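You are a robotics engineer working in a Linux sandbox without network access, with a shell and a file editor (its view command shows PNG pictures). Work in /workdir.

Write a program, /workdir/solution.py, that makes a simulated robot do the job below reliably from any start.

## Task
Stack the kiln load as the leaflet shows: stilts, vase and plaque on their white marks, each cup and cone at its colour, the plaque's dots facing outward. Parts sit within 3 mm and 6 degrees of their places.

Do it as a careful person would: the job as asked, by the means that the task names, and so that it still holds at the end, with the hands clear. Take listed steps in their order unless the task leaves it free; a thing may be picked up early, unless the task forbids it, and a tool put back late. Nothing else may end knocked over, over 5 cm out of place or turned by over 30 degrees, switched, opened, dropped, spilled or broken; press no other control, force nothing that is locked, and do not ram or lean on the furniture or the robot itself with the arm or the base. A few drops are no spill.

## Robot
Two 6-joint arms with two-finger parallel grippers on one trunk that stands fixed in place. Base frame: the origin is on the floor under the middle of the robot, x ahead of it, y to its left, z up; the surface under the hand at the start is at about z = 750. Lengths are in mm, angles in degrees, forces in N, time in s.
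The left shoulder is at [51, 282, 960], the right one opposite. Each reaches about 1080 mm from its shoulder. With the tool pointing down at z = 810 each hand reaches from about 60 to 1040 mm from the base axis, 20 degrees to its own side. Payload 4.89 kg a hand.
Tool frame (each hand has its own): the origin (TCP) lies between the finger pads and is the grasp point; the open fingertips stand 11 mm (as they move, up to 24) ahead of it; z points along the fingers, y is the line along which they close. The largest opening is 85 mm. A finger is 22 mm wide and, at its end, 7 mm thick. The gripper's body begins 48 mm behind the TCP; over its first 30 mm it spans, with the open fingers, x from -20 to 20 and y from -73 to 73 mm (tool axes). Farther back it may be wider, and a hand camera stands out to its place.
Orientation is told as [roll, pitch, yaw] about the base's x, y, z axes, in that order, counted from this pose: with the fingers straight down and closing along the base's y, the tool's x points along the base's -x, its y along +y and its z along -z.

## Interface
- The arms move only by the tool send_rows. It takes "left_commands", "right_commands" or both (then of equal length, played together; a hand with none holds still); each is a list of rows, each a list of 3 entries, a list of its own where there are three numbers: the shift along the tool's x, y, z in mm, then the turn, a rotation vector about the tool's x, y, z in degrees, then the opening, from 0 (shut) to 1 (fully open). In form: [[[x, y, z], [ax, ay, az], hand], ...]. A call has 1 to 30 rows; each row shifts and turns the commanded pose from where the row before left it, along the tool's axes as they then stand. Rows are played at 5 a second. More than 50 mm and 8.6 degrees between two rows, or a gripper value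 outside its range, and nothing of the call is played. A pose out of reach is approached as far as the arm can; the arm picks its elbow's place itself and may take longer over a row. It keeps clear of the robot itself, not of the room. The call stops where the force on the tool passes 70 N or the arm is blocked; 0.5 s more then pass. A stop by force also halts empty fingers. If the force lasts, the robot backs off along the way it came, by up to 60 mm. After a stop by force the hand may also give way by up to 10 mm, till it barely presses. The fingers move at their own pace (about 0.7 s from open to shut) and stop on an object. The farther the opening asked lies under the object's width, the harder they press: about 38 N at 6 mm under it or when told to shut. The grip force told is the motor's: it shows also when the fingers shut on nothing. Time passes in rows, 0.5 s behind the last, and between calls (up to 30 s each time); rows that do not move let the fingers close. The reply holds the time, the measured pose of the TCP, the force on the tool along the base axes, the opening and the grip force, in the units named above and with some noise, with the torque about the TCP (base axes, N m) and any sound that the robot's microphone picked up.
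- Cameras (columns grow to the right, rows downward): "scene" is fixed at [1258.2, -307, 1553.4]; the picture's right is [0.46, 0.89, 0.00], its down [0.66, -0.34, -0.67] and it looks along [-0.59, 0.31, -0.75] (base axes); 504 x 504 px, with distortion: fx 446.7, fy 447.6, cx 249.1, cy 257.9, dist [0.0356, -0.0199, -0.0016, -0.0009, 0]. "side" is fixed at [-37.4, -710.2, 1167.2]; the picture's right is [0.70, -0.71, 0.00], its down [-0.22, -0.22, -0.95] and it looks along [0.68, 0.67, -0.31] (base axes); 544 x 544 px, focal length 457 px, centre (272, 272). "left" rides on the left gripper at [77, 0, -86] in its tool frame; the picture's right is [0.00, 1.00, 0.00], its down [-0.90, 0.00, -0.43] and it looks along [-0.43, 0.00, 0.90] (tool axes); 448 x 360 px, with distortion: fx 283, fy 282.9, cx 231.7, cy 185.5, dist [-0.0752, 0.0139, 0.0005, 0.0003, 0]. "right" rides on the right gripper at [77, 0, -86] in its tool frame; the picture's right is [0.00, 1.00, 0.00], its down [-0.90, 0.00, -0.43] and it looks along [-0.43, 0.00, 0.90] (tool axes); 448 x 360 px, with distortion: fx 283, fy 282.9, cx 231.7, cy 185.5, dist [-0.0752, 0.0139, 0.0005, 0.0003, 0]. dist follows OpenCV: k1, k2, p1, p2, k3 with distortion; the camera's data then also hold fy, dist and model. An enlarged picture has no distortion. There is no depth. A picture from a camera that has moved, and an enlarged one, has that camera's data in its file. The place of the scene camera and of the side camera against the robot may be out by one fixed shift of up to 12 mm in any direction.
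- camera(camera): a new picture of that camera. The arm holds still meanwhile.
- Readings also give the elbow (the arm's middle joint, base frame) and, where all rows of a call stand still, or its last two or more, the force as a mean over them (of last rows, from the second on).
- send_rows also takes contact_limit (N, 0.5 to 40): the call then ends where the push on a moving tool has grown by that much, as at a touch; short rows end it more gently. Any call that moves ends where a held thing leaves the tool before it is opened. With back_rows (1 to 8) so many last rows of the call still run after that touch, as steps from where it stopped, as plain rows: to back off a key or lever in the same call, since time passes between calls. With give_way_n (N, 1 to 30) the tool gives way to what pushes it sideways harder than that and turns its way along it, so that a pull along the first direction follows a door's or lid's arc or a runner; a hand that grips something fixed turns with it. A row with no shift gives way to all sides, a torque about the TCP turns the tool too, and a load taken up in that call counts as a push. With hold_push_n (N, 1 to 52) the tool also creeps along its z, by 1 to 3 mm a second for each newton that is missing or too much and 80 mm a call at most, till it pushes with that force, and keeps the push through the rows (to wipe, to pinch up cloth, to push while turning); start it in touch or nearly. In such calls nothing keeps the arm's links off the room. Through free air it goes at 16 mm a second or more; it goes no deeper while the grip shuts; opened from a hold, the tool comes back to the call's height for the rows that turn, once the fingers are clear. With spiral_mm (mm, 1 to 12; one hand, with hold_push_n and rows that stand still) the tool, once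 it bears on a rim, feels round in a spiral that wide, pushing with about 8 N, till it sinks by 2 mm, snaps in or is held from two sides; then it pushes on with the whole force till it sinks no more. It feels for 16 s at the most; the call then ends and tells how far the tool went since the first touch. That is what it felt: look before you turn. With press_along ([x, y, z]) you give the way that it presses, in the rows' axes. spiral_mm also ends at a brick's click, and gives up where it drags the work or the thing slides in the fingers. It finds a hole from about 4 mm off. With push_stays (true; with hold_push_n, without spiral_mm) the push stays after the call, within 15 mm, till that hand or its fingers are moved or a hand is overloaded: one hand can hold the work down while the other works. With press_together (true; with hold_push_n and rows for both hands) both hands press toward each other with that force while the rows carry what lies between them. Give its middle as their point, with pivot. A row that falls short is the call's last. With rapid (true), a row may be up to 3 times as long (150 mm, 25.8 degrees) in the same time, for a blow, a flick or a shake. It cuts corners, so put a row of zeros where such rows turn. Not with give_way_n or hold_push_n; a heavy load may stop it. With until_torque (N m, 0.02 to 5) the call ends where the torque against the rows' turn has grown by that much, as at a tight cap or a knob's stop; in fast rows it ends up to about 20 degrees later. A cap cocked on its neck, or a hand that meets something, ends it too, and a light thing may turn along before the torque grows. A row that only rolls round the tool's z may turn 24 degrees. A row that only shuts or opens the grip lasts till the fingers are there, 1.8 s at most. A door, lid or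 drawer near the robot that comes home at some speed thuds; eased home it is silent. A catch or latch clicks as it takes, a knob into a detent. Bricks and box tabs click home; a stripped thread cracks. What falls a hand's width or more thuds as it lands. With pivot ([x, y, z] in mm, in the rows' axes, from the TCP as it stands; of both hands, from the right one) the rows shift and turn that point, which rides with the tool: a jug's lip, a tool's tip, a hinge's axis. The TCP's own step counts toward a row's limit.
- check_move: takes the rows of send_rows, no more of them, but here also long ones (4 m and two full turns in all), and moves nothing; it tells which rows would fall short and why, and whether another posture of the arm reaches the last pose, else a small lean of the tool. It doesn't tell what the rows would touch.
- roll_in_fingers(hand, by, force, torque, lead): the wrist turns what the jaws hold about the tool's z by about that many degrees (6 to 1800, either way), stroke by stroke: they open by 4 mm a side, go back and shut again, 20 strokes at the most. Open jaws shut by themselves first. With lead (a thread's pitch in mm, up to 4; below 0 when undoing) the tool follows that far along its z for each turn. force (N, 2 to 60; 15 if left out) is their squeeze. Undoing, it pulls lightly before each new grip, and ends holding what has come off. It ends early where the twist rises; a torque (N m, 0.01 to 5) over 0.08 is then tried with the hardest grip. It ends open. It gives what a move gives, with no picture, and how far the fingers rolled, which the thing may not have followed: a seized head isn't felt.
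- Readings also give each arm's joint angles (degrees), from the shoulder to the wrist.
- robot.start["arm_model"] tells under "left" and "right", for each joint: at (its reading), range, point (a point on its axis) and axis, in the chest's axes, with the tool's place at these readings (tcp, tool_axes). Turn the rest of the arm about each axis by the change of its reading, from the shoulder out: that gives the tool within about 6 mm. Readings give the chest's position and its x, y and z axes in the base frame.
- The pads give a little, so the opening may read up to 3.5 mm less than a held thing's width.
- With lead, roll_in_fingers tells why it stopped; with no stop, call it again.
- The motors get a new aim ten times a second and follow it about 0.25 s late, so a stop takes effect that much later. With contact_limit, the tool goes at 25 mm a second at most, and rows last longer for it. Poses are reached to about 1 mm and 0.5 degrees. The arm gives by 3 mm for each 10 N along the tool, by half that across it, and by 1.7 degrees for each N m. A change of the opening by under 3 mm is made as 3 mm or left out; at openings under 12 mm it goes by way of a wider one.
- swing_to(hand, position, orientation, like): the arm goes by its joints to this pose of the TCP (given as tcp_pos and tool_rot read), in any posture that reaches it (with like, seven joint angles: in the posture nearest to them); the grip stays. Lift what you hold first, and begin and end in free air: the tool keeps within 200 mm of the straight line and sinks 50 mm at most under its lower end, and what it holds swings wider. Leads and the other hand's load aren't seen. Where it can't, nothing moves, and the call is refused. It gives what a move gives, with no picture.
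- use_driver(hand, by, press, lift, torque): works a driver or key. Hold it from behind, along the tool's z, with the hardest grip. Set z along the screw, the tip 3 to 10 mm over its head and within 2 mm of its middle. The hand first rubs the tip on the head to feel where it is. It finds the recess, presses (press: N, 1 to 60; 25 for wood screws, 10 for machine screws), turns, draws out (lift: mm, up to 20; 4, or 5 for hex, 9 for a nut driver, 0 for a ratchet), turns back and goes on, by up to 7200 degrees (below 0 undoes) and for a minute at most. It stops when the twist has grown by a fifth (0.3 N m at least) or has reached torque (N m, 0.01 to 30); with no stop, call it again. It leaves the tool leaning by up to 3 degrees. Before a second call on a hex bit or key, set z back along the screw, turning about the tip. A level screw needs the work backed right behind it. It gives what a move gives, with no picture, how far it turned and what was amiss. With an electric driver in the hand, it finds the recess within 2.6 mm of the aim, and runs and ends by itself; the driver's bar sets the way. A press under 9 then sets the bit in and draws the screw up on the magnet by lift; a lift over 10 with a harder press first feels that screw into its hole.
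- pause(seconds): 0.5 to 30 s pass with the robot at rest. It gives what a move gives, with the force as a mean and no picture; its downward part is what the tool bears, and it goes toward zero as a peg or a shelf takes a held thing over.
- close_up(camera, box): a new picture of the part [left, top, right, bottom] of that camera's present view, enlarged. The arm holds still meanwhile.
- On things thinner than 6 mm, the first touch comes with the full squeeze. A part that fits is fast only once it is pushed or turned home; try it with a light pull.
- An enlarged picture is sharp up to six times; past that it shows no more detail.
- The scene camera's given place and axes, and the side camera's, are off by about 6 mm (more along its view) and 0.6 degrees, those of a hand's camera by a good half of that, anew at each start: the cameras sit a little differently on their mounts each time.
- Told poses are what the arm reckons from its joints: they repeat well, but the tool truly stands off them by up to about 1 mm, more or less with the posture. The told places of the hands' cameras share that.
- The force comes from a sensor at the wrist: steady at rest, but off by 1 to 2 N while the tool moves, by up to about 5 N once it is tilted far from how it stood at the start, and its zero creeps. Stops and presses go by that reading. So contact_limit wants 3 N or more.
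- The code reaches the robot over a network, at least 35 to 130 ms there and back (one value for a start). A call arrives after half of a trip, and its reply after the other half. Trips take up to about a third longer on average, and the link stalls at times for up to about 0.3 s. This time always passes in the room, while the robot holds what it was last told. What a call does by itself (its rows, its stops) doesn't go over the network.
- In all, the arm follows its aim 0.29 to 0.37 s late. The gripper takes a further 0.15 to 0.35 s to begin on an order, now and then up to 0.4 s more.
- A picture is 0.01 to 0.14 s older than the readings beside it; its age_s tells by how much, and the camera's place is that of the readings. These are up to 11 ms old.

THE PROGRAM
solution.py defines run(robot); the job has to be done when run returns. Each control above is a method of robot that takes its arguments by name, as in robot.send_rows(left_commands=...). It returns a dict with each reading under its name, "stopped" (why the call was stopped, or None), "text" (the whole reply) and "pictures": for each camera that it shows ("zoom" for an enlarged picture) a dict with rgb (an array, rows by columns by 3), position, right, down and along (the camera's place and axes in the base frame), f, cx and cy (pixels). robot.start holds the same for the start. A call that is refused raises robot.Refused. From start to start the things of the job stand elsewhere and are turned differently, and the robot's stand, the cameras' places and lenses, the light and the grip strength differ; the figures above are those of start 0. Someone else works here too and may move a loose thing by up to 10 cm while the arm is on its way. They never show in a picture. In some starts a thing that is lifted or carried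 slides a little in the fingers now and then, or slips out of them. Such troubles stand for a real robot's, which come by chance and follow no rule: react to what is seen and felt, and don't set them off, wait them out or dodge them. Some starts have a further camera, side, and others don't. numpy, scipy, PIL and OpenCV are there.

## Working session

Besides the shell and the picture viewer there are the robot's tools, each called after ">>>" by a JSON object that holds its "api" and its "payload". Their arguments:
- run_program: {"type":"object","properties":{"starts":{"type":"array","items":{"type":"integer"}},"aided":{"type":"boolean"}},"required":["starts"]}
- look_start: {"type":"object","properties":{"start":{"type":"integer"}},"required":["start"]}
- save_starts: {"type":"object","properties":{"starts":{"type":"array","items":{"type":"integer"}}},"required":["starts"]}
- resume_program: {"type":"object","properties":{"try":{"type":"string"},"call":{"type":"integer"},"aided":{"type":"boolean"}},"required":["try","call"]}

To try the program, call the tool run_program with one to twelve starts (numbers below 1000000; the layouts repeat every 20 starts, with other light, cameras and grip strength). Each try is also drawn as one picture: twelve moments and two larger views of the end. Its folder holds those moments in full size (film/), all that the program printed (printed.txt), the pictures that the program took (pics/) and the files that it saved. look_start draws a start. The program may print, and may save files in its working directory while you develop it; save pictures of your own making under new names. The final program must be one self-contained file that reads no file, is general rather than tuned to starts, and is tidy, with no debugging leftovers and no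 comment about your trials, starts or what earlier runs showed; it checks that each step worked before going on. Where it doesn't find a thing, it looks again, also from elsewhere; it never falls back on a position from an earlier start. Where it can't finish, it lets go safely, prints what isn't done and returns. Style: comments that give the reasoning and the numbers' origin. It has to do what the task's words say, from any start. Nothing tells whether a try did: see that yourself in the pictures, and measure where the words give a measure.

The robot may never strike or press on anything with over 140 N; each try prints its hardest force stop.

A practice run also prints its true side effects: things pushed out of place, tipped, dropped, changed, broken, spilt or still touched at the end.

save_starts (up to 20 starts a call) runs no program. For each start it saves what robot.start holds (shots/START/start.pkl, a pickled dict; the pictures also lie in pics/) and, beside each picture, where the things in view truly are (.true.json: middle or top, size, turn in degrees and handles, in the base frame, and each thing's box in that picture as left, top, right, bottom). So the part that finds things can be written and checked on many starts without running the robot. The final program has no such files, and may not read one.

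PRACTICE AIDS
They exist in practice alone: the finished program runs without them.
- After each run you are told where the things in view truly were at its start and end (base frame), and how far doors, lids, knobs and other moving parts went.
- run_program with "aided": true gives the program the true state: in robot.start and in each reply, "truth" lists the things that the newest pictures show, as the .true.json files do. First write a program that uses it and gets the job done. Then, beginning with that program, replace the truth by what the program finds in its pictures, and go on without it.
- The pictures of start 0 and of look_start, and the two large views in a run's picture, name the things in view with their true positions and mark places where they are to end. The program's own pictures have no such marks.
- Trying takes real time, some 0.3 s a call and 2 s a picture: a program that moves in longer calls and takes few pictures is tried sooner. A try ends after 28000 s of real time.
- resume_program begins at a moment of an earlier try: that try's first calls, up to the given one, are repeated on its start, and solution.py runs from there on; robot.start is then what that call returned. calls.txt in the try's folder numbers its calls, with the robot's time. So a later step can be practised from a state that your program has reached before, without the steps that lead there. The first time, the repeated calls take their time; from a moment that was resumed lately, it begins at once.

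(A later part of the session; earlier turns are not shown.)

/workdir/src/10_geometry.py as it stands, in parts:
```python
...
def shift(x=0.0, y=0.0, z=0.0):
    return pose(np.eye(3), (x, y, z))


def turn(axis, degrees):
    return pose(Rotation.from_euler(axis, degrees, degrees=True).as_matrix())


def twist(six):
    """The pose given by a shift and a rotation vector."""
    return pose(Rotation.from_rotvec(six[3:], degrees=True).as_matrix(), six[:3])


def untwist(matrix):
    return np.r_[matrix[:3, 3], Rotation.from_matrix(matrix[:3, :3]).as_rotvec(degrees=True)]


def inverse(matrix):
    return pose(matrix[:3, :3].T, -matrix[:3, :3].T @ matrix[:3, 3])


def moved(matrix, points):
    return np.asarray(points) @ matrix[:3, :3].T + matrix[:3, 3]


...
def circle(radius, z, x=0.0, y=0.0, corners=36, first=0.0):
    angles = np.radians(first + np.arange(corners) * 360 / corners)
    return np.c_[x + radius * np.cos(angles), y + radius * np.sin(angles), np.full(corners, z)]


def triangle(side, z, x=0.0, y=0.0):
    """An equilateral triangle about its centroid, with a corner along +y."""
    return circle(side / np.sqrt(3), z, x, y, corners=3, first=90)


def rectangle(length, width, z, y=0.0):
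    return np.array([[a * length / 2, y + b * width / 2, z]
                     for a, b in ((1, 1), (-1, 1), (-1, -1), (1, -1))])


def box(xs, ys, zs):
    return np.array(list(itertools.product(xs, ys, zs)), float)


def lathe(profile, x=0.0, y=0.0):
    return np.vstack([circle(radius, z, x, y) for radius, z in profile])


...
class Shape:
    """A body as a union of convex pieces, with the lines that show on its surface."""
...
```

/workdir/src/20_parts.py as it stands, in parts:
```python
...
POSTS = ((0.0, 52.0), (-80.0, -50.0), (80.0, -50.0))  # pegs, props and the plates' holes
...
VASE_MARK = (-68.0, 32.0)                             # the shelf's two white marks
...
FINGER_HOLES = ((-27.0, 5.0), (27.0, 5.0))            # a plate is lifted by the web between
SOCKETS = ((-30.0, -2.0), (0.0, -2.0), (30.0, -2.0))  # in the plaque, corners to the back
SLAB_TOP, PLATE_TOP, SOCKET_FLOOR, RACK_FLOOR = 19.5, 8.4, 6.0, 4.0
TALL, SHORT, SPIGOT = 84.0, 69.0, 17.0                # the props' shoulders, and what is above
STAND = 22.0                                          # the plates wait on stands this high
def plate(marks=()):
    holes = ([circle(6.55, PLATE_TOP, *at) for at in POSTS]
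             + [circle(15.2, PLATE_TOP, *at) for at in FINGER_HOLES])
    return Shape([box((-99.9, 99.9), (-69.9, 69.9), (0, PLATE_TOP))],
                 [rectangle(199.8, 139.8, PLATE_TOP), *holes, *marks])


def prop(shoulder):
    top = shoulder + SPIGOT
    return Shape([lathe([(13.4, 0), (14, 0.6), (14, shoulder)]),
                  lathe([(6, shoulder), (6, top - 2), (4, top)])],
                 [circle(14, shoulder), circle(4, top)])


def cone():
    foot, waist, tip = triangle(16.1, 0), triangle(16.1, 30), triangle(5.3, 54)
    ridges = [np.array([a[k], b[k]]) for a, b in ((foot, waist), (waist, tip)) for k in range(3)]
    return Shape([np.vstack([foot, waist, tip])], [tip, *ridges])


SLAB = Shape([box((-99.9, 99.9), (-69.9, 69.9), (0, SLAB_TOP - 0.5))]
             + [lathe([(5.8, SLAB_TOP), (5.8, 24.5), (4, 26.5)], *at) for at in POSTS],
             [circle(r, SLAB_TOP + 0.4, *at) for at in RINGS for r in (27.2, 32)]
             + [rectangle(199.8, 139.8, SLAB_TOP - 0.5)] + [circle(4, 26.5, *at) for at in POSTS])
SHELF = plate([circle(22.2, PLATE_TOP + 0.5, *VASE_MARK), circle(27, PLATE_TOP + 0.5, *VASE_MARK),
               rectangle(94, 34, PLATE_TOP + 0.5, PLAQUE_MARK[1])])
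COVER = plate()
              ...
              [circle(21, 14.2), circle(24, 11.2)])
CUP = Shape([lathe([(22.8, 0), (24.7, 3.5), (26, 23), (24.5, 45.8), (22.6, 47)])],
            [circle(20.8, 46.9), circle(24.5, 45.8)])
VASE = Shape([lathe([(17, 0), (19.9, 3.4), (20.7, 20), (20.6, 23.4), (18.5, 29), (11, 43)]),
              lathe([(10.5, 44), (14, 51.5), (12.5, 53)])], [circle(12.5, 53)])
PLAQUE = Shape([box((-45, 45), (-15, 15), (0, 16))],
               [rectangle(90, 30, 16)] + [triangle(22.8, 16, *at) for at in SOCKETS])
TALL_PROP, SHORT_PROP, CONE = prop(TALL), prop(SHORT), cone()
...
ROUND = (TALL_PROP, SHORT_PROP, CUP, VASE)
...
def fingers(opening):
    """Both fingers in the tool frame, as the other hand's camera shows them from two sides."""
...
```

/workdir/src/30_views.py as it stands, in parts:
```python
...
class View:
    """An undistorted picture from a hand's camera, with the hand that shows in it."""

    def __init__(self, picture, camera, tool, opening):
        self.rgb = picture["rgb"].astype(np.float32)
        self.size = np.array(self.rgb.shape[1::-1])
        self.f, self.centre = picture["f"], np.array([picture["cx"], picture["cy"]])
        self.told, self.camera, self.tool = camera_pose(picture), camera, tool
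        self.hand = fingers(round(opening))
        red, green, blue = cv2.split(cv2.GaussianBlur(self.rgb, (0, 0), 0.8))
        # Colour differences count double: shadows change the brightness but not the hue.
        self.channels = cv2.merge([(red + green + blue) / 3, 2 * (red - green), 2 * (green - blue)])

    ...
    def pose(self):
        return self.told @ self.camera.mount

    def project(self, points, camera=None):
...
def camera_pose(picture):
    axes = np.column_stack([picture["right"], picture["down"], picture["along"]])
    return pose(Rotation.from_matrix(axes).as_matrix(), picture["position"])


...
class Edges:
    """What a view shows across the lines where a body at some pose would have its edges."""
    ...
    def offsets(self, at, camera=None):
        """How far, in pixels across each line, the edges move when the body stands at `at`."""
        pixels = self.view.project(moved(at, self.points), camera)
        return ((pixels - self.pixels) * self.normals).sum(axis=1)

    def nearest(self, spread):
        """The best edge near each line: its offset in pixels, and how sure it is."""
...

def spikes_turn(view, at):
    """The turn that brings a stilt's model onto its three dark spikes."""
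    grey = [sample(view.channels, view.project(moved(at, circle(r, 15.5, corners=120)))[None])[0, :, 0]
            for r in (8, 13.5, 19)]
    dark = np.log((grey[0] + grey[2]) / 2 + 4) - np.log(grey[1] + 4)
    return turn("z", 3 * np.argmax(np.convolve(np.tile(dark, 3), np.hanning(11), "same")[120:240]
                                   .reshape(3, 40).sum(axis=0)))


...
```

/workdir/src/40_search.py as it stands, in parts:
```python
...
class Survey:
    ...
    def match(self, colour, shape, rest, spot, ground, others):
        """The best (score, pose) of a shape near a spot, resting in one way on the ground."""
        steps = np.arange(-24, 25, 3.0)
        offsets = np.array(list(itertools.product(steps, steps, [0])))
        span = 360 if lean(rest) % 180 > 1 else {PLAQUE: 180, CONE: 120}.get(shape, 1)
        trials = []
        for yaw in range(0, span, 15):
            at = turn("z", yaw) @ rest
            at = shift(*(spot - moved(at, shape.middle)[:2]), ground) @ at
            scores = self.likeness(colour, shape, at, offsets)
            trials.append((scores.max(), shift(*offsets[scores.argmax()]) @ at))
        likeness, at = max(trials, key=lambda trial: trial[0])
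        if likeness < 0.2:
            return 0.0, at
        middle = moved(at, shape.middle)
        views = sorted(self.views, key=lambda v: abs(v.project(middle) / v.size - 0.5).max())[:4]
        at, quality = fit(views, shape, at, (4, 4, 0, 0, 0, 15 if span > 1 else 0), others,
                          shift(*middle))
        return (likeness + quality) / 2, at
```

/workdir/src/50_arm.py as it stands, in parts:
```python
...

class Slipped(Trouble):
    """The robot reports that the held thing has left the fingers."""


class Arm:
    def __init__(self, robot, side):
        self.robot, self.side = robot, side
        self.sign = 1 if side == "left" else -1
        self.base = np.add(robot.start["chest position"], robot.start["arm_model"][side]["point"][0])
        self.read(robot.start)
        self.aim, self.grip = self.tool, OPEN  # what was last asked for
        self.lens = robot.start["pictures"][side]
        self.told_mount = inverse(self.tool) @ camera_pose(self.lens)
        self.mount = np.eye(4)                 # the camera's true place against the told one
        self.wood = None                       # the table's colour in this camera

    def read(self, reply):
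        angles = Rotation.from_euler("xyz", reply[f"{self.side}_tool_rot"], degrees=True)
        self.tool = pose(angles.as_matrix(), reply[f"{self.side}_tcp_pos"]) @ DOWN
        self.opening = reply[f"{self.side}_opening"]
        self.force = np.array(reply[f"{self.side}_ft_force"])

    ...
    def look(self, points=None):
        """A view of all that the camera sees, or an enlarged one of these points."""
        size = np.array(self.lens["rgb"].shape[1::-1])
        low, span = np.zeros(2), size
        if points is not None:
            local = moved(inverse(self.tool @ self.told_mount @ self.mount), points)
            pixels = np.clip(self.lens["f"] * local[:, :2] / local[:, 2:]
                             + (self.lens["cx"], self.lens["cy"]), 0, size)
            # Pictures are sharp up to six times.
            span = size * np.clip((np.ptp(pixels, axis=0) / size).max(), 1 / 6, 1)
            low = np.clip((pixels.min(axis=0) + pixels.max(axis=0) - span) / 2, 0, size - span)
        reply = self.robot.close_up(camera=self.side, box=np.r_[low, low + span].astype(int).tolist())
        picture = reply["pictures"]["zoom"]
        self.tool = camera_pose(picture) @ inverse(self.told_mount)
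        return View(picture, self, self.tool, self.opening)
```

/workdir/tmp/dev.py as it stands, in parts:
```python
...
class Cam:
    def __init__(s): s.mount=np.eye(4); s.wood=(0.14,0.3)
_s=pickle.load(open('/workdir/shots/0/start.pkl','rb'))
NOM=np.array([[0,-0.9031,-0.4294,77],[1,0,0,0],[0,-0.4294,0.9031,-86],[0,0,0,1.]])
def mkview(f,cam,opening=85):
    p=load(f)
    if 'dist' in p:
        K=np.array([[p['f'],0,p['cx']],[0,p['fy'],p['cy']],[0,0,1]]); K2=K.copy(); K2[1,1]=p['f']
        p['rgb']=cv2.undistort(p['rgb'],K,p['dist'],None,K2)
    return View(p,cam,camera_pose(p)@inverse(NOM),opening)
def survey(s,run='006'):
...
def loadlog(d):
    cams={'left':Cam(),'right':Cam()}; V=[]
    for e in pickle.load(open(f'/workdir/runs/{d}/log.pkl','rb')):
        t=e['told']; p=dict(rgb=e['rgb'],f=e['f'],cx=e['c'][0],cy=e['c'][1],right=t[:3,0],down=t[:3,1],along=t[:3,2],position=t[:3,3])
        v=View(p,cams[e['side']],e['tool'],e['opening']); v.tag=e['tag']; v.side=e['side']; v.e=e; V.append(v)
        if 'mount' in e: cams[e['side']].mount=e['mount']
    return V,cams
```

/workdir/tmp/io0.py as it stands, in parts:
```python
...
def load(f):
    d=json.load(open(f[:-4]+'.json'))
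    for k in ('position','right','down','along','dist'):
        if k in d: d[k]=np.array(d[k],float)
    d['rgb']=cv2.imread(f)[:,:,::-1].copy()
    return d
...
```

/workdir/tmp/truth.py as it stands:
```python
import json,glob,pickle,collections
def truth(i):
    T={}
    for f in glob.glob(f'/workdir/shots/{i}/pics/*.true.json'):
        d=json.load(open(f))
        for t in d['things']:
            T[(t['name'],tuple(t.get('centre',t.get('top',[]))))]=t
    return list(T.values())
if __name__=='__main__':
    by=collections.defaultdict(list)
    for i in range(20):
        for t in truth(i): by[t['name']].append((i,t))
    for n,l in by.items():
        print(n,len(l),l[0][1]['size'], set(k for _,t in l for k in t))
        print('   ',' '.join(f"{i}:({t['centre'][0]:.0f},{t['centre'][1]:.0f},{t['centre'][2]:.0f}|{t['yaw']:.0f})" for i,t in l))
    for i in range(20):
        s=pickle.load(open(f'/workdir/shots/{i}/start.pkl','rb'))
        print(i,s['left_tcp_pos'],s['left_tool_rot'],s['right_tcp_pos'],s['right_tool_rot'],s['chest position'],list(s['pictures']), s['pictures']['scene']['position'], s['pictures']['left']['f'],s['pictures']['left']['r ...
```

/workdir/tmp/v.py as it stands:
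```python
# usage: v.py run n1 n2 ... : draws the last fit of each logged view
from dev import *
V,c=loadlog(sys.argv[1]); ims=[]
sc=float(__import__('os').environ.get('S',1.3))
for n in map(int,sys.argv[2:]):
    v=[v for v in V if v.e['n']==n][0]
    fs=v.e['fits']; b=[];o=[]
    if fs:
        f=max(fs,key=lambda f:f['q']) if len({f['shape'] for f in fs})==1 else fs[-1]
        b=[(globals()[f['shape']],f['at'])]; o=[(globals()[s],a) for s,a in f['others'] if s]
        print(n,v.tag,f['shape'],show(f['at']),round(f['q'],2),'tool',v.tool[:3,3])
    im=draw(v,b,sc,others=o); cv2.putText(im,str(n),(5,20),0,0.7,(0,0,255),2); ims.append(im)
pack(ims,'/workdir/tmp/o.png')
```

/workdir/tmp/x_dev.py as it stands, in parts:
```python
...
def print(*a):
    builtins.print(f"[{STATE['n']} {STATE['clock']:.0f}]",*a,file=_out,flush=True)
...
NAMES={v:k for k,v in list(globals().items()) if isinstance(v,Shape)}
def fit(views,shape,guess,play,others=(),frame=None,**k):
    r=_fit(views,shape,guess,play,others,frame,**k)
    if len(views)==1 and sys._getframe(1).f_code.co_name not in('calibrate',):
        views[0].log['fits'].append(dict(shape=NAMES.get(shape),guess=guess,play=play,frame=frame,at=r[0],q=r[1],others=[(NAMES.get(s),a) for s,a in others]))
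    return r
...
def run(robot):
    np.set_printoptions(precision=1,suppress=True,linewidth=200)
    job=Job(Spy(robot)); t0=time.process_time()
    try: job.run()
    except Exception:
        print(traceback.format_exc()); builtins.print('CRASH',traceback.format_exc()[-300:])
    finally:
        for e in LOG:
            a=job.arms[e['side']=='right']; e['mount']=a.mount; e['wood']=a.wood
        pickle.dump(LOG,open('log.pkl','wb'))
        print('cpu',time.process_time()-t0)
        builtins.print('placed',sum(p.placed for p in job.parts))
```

```bash
cd /workdir/tmp && cat > a3.py <<'E'
from dev import *
import dev
data=collections.defaultdict(list)
for s in range(4):
    V,c=loadlog(f'011_start{s}')
    slab={}
    for side in c:
        vs=[v for v in V if v.tag=='set_up' and v.side==side]
        g=[f['guess'] for v in V for f in v.e['fits'] if f['shape']=='SLAB'][0]
        slab[side]=fit(vs,SLAB,g,(3,3,3,0,0,1))[0]
    for v in V:
        if v.tag not in('put','measure') or not v.e['fits']: continue
        f=max(v.e['fits'],key=lambda f:f['q'])
        if f['q']<0.5: continue
        sh=globals()[f['shape']]; o=[(globals()[a],b) for a,b in f['others'] if a]
        z=f['at'][2,3]-slab[v.side][2,3]
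        zt=min((0,4,20,22,38,105,114,120,184),key=lambda t:abs(t-z-(1.5 if z>50 else 0)))
        if f['shape'] in('SHELF','COVER') and zt==20: zt=22
        if f['shape'] in ('STILT','TALL_PROP') and zt==22: zt=20
        at=f['at'].copy(); at[2,3]=slab[v.side][2,3]+zt+0.1
        if s==2 and f['shape']=='CONE' and zt==120: continue
        at,q=fit([v],sh,at,(3,3,0,0,0,0 if sh in ROUND else 2),o)
        data[f['shape']].append((v,at,o))
print({k:len(x) for k,x in data.items()})
def score(name,sh):
    r=[]
    for v,at,o in data[name][:14]:
        a,_=fit([v],sh,at,(0.6,0.6,0,0,0,0 if globals()[name] in ROUND else 0.7),o)
        e=Edges(v,sh,a,o,1.5); off,w=e.nearest(3)
        r.append((w*np.exp(-0.5*(off/0.8)**2)).mean())
    return np.mean(r)
def tune(name,make,p,steps):
    p=np.array(p,float); best=score(name,make(*p)); print(name,'start',best)
    for rnd in range(2):
        for i,st in enumerate(steps):
            for sg in (1,-1):
                ok=False
                while True:
                    q=p.copy(); q[i]+=sg*st/(1+rnd); sc=score(name,make(*q))
                    if sc>best: best,p,ok=sc,q,True
                    else: break
                if ok: break
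    print(name,best,p,flush=True)
def mcone(s,w,t,h,sw):
    foot, waist, tip = triangle(s, 0), triangle(s+sw, w), triangle(t, h)
    ridges = [np.array([a[k], b[k]]) for a, b in ((foot, waist), (waist, tip)) for k in range(3)]
    return Shape([np.vstack([foot, waist, tip])], [tip, *ridges])
def mprop(r,sh,r2,top,r3):
    return Shape([lathe([(r-.6, 0), (r, 0.6), (r, sh)]),lathe([(r2, sh), (r2, top - 2), (r3, top)])],[circle(r, sh), circle(r3, top)])
def mcup(a,b,c,d,e,f,g,h):
    return Shape([lathe([(a, 0), (b, 3.5), (c, 23), (d, e), (f, g)])],[circle(h, g-.1), circle(d, e)])
def mvase(a,b,c,d,e,f,g,h,i):
    return Shape([lathe([(a, 0), (b, 3.4), (c, 20), (c-.1, d), (e, 29), (11, 43)]),lathe([(10.5, 44), (f, g), (h, i)])], [circle(h, i)])
def mplaque(l,w,h,t,y):
    return Shape([box((-l, l), (-w, w), (0, h))],[rectangle(2*l,2*w, h)] + [triangle(t, h, x,y) for x,_ in SOCKETS])
def mshelf(l,w,h,r,R,m,a,b,c,d):
    return Shape([box((-l,l), (-w,w), (0, h))],[rectangle(2*l,2*w,h)]+[circle(r,h,*at) for at in POSTS]+[circle(R,h,*at) for at in FINGER_HOLES]+[circle(a,m,*VASE_MARK),circle(b,m,*VASE_MARK),rectangle(c,d,m,-46)])
if sys.argv[1]=='0':
    tune('CONE',mcone,(16.1,30,5.3,54,0),(.2,1,.2,.5,.2))
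    tune('TALL_PROP',mprop,(14,84.7,6,101.6,4),(.1,.3,.15,.3,.2))
    tune('SHORT_PROP',mprop,(14,69.5,6,86.3,4),(.1,.3,.15,.3,.2))
    tune('PLAQUE',mplaque,(45,15,16.2,22.8,-2),(.15,.1,.2,.3,.1))
else:
    tune('CUP',mcup,(22.8,24.7,26,24.5,46.8,22.6,48,20.8),(.3,.3,.2,.2,.4,.3,.4,.2))
    tune('VASE',mvase,(17,19.9,20.7,23.4,18.5,14,52.5,12.5,54),(.4,.3,.2,1,.4,.2,.4,.2,.4))
    tune('SHELF',mshelf,(99.9,69.9,8.9,6.55,15.2,9.4,22.2,27,94,34),(.15,.15,.2,.1,.15,.2,.2,.2,.4,.4))
E
(OMP_NUM_THREADS=1 python3 a3.py 0 > a30.txt & OMP_NUM_THREADS=1 python3 a3.py 1 > a31.txt; wait); cat a30.txt a31.txt; python3 -c "
import pickle
L=pickle.load(open('/workdir/runs/011_start0/log.pkl','rb'))
print({t['name']:t['size'] for t in L[3]['truth']})"
```

```text
{'STILT': 24, 'SLAB': 28, 'CUP': 16, 'TALL_PROP': 24, 'SHELF': 26, 'VASE': 6, 'PLAQUE': 18, 'CONE': 22, 'SHORT_PROP': 23, 'COVER': 8}
CONE start 0.7809939638844927
CONE 0.8881220515534076 [16.2 30.   5.3 54.   0.2]
TALL_PROP start 0.8054933723438731
TALL_PROP 0.8066815048687951 [ 14.    84.7    5.92 101.6    4.  ]
SHORT_PROP start 0.8254078776709909
SHORT_PROP 0.8319842500016482 [13.95 69.5   6.   86.3   3.9 ]
PLAQUE start 0.7847768846169465
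PLAQUE 0.7906207185297547 [44.93 15.   16.2  22.8  -2.  ]
{'STILT': 24, 'SLAB': 28, 'CUP': 16, 'TALL_PROP': 24, 'SHELF': 26, 'VASE': 6, 'PLAQUE': 18, 'CONE': 22, 'SHORT_PROP': 23, 'COVER': 8}
CUP start 0.6619394236355263
CUP 0.8829721033859095 [22.8 24.4 26.3 24.3 47.2 22.6 47.2 20.8]
VASE start 0.663614926501892
VASE 0.8077465046932223 [17.  19.6 20.8 23.9 19.1 13.9 52.7 12.5 53.6]
SHELF start 0.8427059392989616
SHELF 0.8589599903670201 [99.9  69.83  8.9   6.7  15.35  9.3  22.2  26.8  94.   34.  ]
{'tall kiln prop': [28.0, 28.0, 101.0], 'short kiln prop': [28.0, 28.0, 86.0], 'kiln stilt': [48.0, 48.0, 18.0], 'unfired pink cup': [50.0, 50.0, 46.0], 'unfired blue cup': [50.0, 50.0, 46.0], 'kiln shelf': [200.0, 140.0, 9.0], 'kiln cover': [200.0, 140.0, 9.0], 'unfired green vase': [41.0, 40.0, 52.0], 'cone plaque': [90.0, 30.0, 16.0], 'yellow witness cone': [16.0, 14.0, 54.0], 'pink witness cone': [16.0, 14.0, 54.0]}
```

```bash
cd /workdir; sed -n '/^\[11[89] /,/^\[135 /p' runs/011_start3/log.txt | cut -c1-200; cd tmp; python3 v.py 011_start3 127 241 88
```

```text
127 look_in_hand TALL_PROP (748.68,79.99,786.93|-0.0 lean 0.5) 0.4 tool [748.46  79.91 875.09]
241 look_in_hand SHORT_PROP (852.09,0.14,884.47|-15.2 lean 2.1) 0.75 tool [848.23   1.67 953.73]
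88 look_in_hand CUP (800.98,43.22,803.24|-14.8 lean 1.2) 0.62 tool [800.17  42.88 838.44]
```

View /workdir/tmp/o.png

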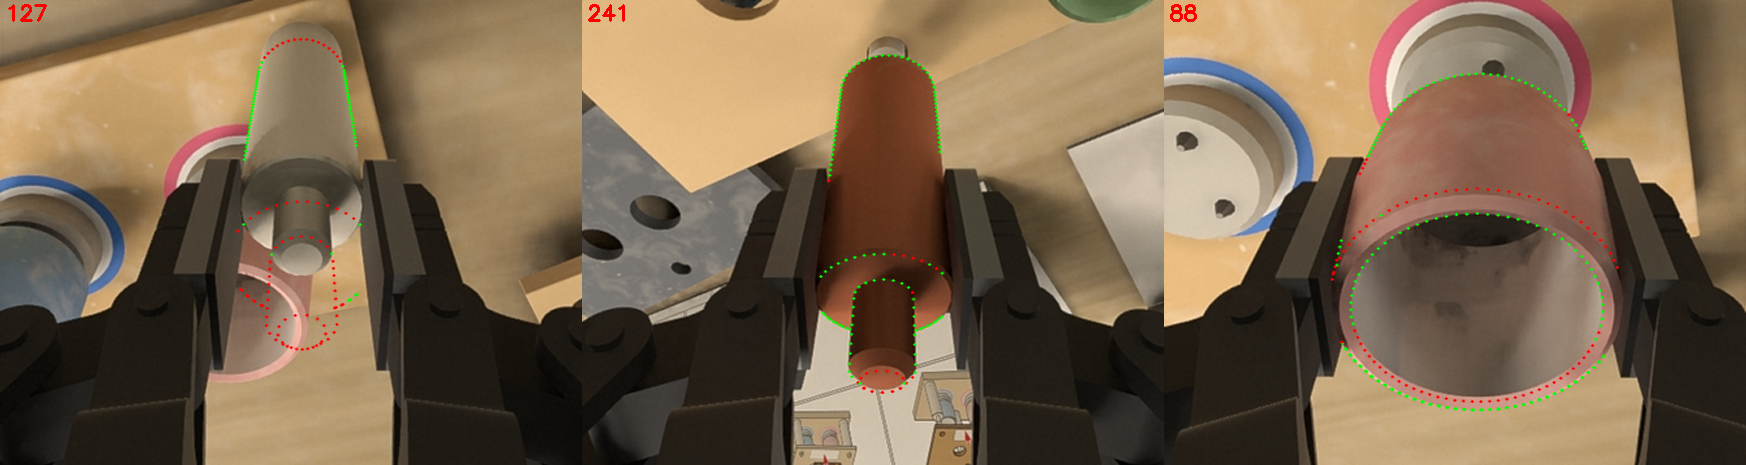

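```bash
cd /workdir; awk -F'[][ ]' '$2>=119 && $2<=135' runs/011_start3/log.txt | cut -c1-220; sed -n 122,133p runs/011_start3/calls.txt
```

```text
[120 212]    measured tall prop q=0.85 moved [ 0.8 -0.7  0.   0.   0.   0. ]
[120 212] tall prop
[120 212]    plan left cost 0.2 lean 0
[122 215]    measured tall prop q=0.84 moved [0.1 0.7 0.  0.  0.  0. ]
[125 221]    gripped opening 27.6 force [-0.5  0.2  0.2]
[126 225]       TRUE tall kiln prop [750.0, 80.0, 821.0] yaw -117.0 tilt 0
[127 225]    in hand q=0.40 open 27.2 change [-0.1  0.5  8.1  0.6  0.3  0.1]
[128 225]    base q=0.89 moved [ 0.1  0.2 -0.   0.   0.  -0. ]
[130 228]       TRUE tall kiln prop [751.0, 79.0, 821.0] yaw -117.0 tilt 2
[130 228]    down touched True high 27.3 force [-0.7  0.2  2.5] off [ 0.8 -0.9]
[131 245]       REPLY send_rows None {"left joints allow a turn about the tool's z of": [170.0, -170.0], 'the left tool went since the first touch': [0.8, 0.1, -0.4]} clock: 245.0 | left_tcp_pos: [750.5, 79.8, 874.9] | l
[131 245]    spiral high 26.9 force [-4.  -0.9  7.6] off [ 1.2 -0.6]
[134 249]    measured tall prop q=0.80 moved [1.  0.5 0.  0.  0.  0. ]
[134 249] tall prop
[134 249]    plan right cost 0.2 lean 0
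122 215.1 s close_up
123 216.9 s send_rows
124 220.0 s send_rows
125 221.3 s send_rows
126 225.0 s send_rows
127 225.1 s close_up
128 225.2 s close_up
129 226.4 s send_rows
130 227.7 s send_rows
131 245.0 s send_rows
132 247.2 s send_rows
133 249.0 s send_rows
```

```bash
cd /workdir; python3 - <<'E'
import pickle
L=pickle.load(open('runs/011_start1/log.pkl','rb'))
for e in L:
    if e['n']<102:
        print(e['n'],e['tag'],e['side'],e['tool'][:3,3].round(),[t['centre'] for t in e['truth'] if 'blue' in t['name']],len(e['truth']))
E
awk -F'[][ ]' '$2>=93 && $2<=98' runs/011_start1/log.txt | cut -c1-220; sed -n 94,99p runs/011_start1/calls.txt
```

```text
3 sweep left [ 430.  381. 1110.] [[740.0, 540.0, 773.0]] 16
5 sweep left [ 600.  379. 1110.] [[740.0, 540.0, 773.0]] 16
7 sweep left [ 750.  380. 1109.] [[740.0, 540.0, 773.0]] 16
9 sweep left [ 750.  131. 1110.] [[740.0, 540.0, 773.0]] 16
11 sweep left [ 600.  130. 1110.] [[740.0, 540.0, 773.0]] 16
13 sweep left [ 430.  131. 1111.] [[740.0, 540.0, 773.0]] 16
16 sweep right [ 430. -380. 1110.] [[740.0, 540.0, 773.0]] 16
18 sweep right [ 600. -380. 1111.] [[740.0, 540.0, 773.0]] 16
20 sweep right [ 750. -380. 1110.] [[740.0, 540.0, 773.0]] 16
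22 sweep right [ 750. -130. 1111.] [[740.0, 540.0, 773.0]] 16
24 sweep right [ 600. -131. 1110.] [[740.0, 540.0, 773.0]] 16
26 sweep right [ 430. -130. 1110.] [[740.0, 540.0, 773.0]] 16
28 set_up right [ 608.   95. 1020.] [[740.0, 540.0, 773.0]] 16
30 set_up right [645.  76. 910.] [[740.0, 540.0, 773.0]] 16
32 set_up right [551.  13. 959.] [[740.0, 540.0, 773.0]] 16
34 set_up right [611.  95. 910.] [[740.0, 540.0, 773.0]] 16
36 set_up right [657.  86. 940.] [[740.0, 540.0, 773.0]] 16
38 set_up right [642. 117. 910.] [[740.0, 540.0, 773.0]] 16
41 set_up left [ 609.   97. 1020.] [[740.0, 540.0, 773.0]] 16
43 set_up left [644. 116. 910.] [[740.0, 540.0, 773.0]] 16
45 set_up left [550. 178. 960.] [[740.0, 540.0, 773.0]] 16
47 set_up left [612.  97. 910.] [[740.0, 540.0, 773.0]] 16
49 set_up left [658. 107. 940.] [[740.0, 540.0, 773.0]] 16
51 set_up left [642.  76. 910.] [[740.0, 540.0, 773.0]] 16
53 measure left [668. 256. 820.] [[740.0, 540.0, 773.0]] 16
55 measure left [670. 257. 820.] [[740.0, 540.0, 773.0]] 16
60 look_in_hand left [650. 143. 812.] [[740.0, 540.0, 773.0]] 16
61 put left [650. 143. 812.] [[740.0, 540.0, 773.0]] 16
66 measure left [650. 143. 839.] [[740.0, 540.0, 773.0]] 16
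69 measure right [491. 211. 820.] [[740.0, 540.0, 773.0]] 16
72 measure left [492. 213. 820.] [[740.0, 540.0, 773.0]] 16
77 look_in_hand left [652.  56. 812.] [[740.0, 540.0, 773.0]] 16
78 put left [652.  56. 812.] [[740.0, 540.0, 773.0]] 16
83 measure left [651.  56. 840.] [[740.0, 540.0, 773.0]] 16
85 measure left [436. 458. 843.] [[740.0, 540.0, 773.0]] 16
90 look_in_hand left [649. 142. 841.] [[740.0, 540.0, 773.0]] 16
91 put left [649. 142. 841.] [[740.0, 540.0, 773.0]] 16
96 measure left [651. 142. 881.] [[740.0, 540.0, 773.0]] 16
98 measure left [741. 538. 845.] [[711.0, 494.0, 773.0]] 16
100 sweep left [ 432.  380. 1111.] [[711.0, 494.0, 773.0]] 16
[93 181]       TRUE unfired pink cup [651.0, 143.0, 811.0] yaw -14.0 tilt 1
[93 181]    down touched True high 1.2 force [0.1 0.  1.4] off [0.1 0. ]
[96 184]    measured pink cup q=0.59 moved [0.4 0.1 0.  0.  0.  0. ]
[96 184] blue cup
[96 184]    plan left cost 3.2 lean 10
[97 188]       TRUE unfired blue cup [711.0, 494.0, 773.0] yaw -11.0 tilt 0
[98 188]    measured blue cup q=0.04 moved [0.7 4.3 0.  0.  0.  0. ]
[98 188] TROUBLE the blue cup is not where it was
94 182.1 s send_rows
95 183.8 s send_rows
96 183.9 s close_up
97 188.1 s send_rows
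98 188.2 s close_up
99 192.8 s send_rows
```

```bash
cd /workdir && cp -r src src_v1 && python3 - <<'E'
def sub(f,a,b,n=1):
    s=open(f).read(); assert a in s,(f,a); open(f,'w').write(s.replace(a,b,n))
f='src/20_parts.py'
sub(f,'19.5, 8.4, 6.0, 4.0','20.0, 9.0, 6.0, 4.0')
sub(f,'84.0, 69.0, 17.0 ','85.0, 70.0, 16.0 ')
sub(f,'circle(6.55, PLATE_TOP','circle(6.7, PLATE_TOP'); sub(f,'circle(15.2, PLATE_TOP','circle(15.3, PLATE_TOP')
sub(f,'''    top = shoulder + SPIGOT
    return Shape([lathe([(13.4, 0), (14, 0.6), (14, shoulder)]),
                  lathe([(6, shoulder), (6, top - 2), (4, top)])],
                 [circle(14, shoulder), circle(4, top)])''','''    rim, top = shoulder - 0.4, shoulder + SPIGOT + 0.4
    return Shape([lathe([(13.4, 0), (14, 0.6), (14, rim)]),
                  lathe([(6, rim), (6, top - 2), (4, top)])], [circle(14, rim), circle(4, top)])''')
sub(f,'triangle(16.1, 0), triangle(16.1, 30)','triangle(16.2, 0), triangle(16.4, 30)')
sub(f,'''(0, SLAB_TOP - 0.5))]''','''(0, 19))]''')
sub(f,'''lathe([(5.8, SLAB_TOP), (5.8, 24.5), (4, 26.5)], *at)''','''lathe([(5.8, 19.5), (5.8, 24.5), (4, 26.5)], *at)''')
sub(f,'circle(r, SLAB_TOP + 0.4, *at)','circle(r, SLAB_TOP, *at)'); sub(f,'139.8, SLAB_TOP - 0.5)','139.8, 19)')
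sub(f,'circle(22.2, PLATE_TOP + 0.5, *VASE_MARK), circle(27, PLATE_TOP + 0.5, *VASE_MARK)','circle(22.2, PLATE_TOP + 0.3, *VASE_MARK), circle(26.8, PLATE_TOP + 0.3, *VASE_MARK)')
sub(f,'rectangle(94, 34, PLATE_TOP + 0.5','rectangle(94, 34, PLATE_TOP + 0.3')
sub(f,'''lathe([(22.8, 0), (24.7, 3.5), (26, 23), (24.5, 45.8), (22.6, 47)])],
            [circle(20.8, 46.9), circle(24.5, 45.8)])''','''lathe([(22.8, 0), (24.4, 3.5), (26.3, 23), (24.3, 47.2)])],
            [circle(20.8, 47.1), circle(24.3, 47.2)])''')
sub(f,'''lathe([(17, 0), (19.9, 3.4), (20.7, 20), (20.6, 23.4), (18.5, 29), (11, 43)]),
              lathe([(10.5, 44), (14, 51.5), (12.5, 53)])], [circle(12.5, 53)])''','''lathe([(17, 0), (19.6, 3.4), (20.8, 20), (20.7, 23.9), (19.1, 29), (11, 43)]),
              lathe([(10.5, 44), (13.9, 52.7), (12.5, 53.6)])], [circle(12.5, 53.6)])''')
sub(f,'''(0, 16))],
               [rectangle(90, 30, 16)] + [triangle(22.8, 16, *at)''','''(0, 16.2))],
               [rectangle(90, 30, 16.2)] + [triangle(22.8, 16.2, *at)''')

f='src/30_views.py'
sub(f,'def __init__(self, picture, camera, tool, opening):','def __init__(self, picture, camera, opening):')
sub(f,'self.told, self.camera, self.tool = camera_pose(picture), camera, tool','self.told, self.camera = camera_pose(picture), camera')
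sub(f,'''        return self.told @ self.camera.mount
''','''        return self.camera.offset @ self.told @ self.camera.mount

    @property
    def tool(self):
        return self.camera.offset @ self.told @ inverse(self.camera.told_mount)
''')
s=open(f).read()
a=s.index('def fit(views'); b=s.index('def spikes_turn')
s=s[:a]+'''class Trial:
    """One guess at a body's pose, to be bettered against some views.

    `play` tells how far the guess may be out along and about the axes of `frame`.
    """

    def __init__(self, views, shape, guess, play, others, frame):
        self.views, self.shape, self.guess, self.others = views, shape, guess, others
        self.frame = shift(*moved(guess, shape.middle)) if frame is None else frame
        self.free = np.flatnonzero(play)
        self.play = np.array(play, float)[self.free]
        self.values, self.coarse = np.zeros(len(self.free)), 1.0

    def placed(self, values):
        six = np.zeros(6)
        six[self.free] = values
        return self.frame @ twist(six) @ inverse(self.frame) @ self.guess

    def edges(self, reach):
        edges = (Edges(view, self.shape, self.placed(self.values), self.others, reach)
                 for view in self.views)
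        return [e for e in edges if len(e.points) > 10]

    def search(self):
        """Try all poses within the play; return the share of edges that the best one meets."""
        ends = [moved(self.placed(end), self.shape.points) for end in np.diag(self.play)]
        edges = self.edges(np.linalg.norm(np.linalg.norm(
            ends - moved(self.guess, self.shape.points), axis=2).max(axis=1)))
        if not edges:
            return 0.0
        rates = [np.array([e.offsets(self.placed(0.1 * unit)) * 10
                           for unit in np.eye(len(self.free))]) for e in edges]
        # The grid is as fine as 2 pixels where 6000 poses allow it.
        counts = self.play * np.sqrt((np.hstack(rates) ** 2).mean(axis=1)) / 2
        while np.prod(2 * (counts / self.coarse).round() + 1) > 6000:
            self.coarse *= 1.15
        grid = np.array(list(itertools.product(*(
            np.arange(-n, n + 1) * p / max(n, 1)
            for p, n in zip(self.play, (counts / self.coarse).round())))))
        votes = 0
        for e, rate in zip(edges, rates):
            soft = cv2.GaussianBlur(e.sureness, (0, 1), 0.8 * self.coarse)
            index = np.clip((grid @ rate).round().astype(int) + e.half, 0, 2 * e.half)
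            votes = votes + soft[np.arange(len(soft)), index].sum(axis=1)
        self.values = grid[np.argmax(votes)]
        return votes.max() / sum(len(e.points) for e in edges)

    def polish(self):
        """Draw the pose onto the nearest edges; return it, and the share that confirm it."""
        scale = min(view.scale(moved(self.guess, self.shape.middle)) for view in self.views)
        for spread in (3.0 * self.coarse, 2.5, 1.5):
            edges = self.edges(2.5 * spread / scale)
            if not edges:
                return self.guess, 0.0
            found = [e.nearest(spread) for e in edges]

            def misfit(values):
                at = self.placed(values)
                return np.concatenate([(e.offsets(at) - offset) * np.sqrt(weight)
                                       for e, (offset, weight) in zip(edges, found)]
                                      + [0.5 * values / self.play])

            self.values = least_squares(misfit, self.values, loss="cauchy", f_scale=spread / 3,
                                        max_nfev=15).x
        at = self.placed(self.values)
        return at, np.concatenate([weight * (abs(e.offsets(at) - offset) < 1.5)
                                   for e, (offset, weight) in zip(edges, found)]).mean()


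def fit(views, shape, guesses, play, others=(), frame=None):
    """Measure a body from one or more guesses: its pose, and the share of edges confirmed.

    Without a frame, the play counts along and about the base's axes, at the body's middle.
    """
    trials = [Trial(views, shape, guess, play, others, frame)
              for guess in np.reshape(guesses, (-1, 4, 4))]
    trials.sort(key=lambda trial: -trial.search())
    return max((trial.polish() for trial in trials[:4]), key=lambda result: result[1])


'''+s[b:]
open(f,'w').write(s)
sub('src/40_search.py','''(4, 4, 0, 0, 0, 15 if span > 1 else 0), others,
                          shift(*middle))''','''(4, 4, 0, 0, 0, 15 if span > 1 else 0), others)''')

f='src/50_arm.py'
sub(f,'''        self.read(robot.start)
''','''        self.offset = np.eye(4)                # from this arm's reckoning to the common one
        self.read(robot.start)
''')
sub(f,'''        self.tool = pose(angles''','''        self.tool = self.offset @ pose(angles''')
sub(f,'''        picture = reply["pictures"]["zoom"]
        self.tool = camera_pose(picture) @ inverse(self.told_mount)
        return View(picture, self, self.tool, self.opening)''','''        view = View(reply["pictures"]["zoom"], self, self.opening)
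        self.tool = view.tool
        return view''')
sub(f,'''class Slipped(Trouble):
    """The robot reports that the held thing has left the fingers."""


''','')
f='tmp/dev.py'
sub(f,"s.wood=(0.14,0.3)","s.wood=(0.14,0.3); s.offset=np.eye(4); s.told_mount=NOM")
sub(f,"View(p,cam,camera_pose(p)@inverse(NOM),opening)","View(p,cam,opening)")
sub(f,"View(p,cams[e['side']],e['tool'],e['opening'])","View(p,cams[e['side']],e['opening'])")
sub(f,"        if 'mount' in e: cams[e['side']].mount=e['mount']","""        for k in ('mount','offset','told_mount','wood'):
            if k in e: setattr(cams[e['side']],k,e[k])""")
sub('tmp/x_dev.py',"e['mount']=a.mount;","e['mount']=a.mount; e['offset']=a.offset; e['told_mount']=a.told_mount;")
E
cd tmp; cat > a4.py <<'E'
from dev import *
import time
for run,ns in (('011_start3',(127,241,88,198)),('011_start2',(217,231,202)),('011_start0',(243,))):
    V,c=loadlog(run)
    for n in ns:
        v=[v for v in V if v.e['n']==n][0]; f=v.e['fits'][0]; sh=globals()[f['shape']]; g=f['guess']
        fr=v.tool@shift(z=12); sp=0 if sh in ROUND else 2
        t=time.time()
        a,q=fit([v],sh,g,(1.5,1,1.5,.5,1.5,sp),frame=fr); t1=time.time()
        G=[shift(z=-s)@fr@turn('y',r)@inverse(fr)@g for s in range(0,31,6) for r in (0,-8,8,-16,16)]
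        b,p=fit([v],sh,G,(3,1,3.5,.5,4.5,sp),frame=fr); t2=time.time()
        ch=lambda a:untwist(inverse(fr)@a@inverse(g)@fr).round(1)
        print(n,f['shape'],ch(a),round(q,2),'|',ch(b),round(p,2),round(t1-t,2),round(t2-t1,2))
E
python3 a4.py
```

```text
127 TALL_PROP [-1.7 -0.2  1.9  0.3  2.6 -0. ] 0.36 | [-0.2 -0.2 26.6  0.6  0.3  0. ] 0.87 0.04 0.21
241 SHORT_PROP [-0.2  0.3  2.2 -0.1  0.2  0. ] 0.84 | [-0.3  0.3  2.2 -0.1  0.2 -0. ] 0.84 0.02 0.21
88 CUP [-0.4  0.2  1.8 -0.3 -0.  -0. ] 0.88 | [-0.4  0.2  1.8 -0.3 -0.  -0. ] 0.88 0.02 0.29
198 CONE [-0.2 -1.  -0.5  0.2 -0.1  0. ] 0.96 | [-0.2 -1.  -0.4  0.2 -0.1  0. ] 0.96 0.02 0.23
217 CONE [-6.5  1.8  5.1  0.5  7.2  1.6] 0.5 | [-1.4  1.6  0.4  0.5 -0.6  1.7] 0.92 0.04 0.27
231 CONE [-0.7  1.5 -0.4  0.3 -1.1  1.3] 0.96 | [-0.6  1.5 -0.5  0.3 -1.2  1.3] 0.96 0.02 0.24
202 CONE [-0.   0.9  0.4  0.6  0.   0.4] 0.9 | [-0.1  0.9  0.4  0.6 -0.   0.5] 0.91 0.03 0.23
243 SHORT_PROP [0.2 1.2 0.4 0.4 0.1 0. ] 0.82 | [ 0.2  1.2  0.4  0.4  0.1 -0. ] 0.82 0.02 0.23
```

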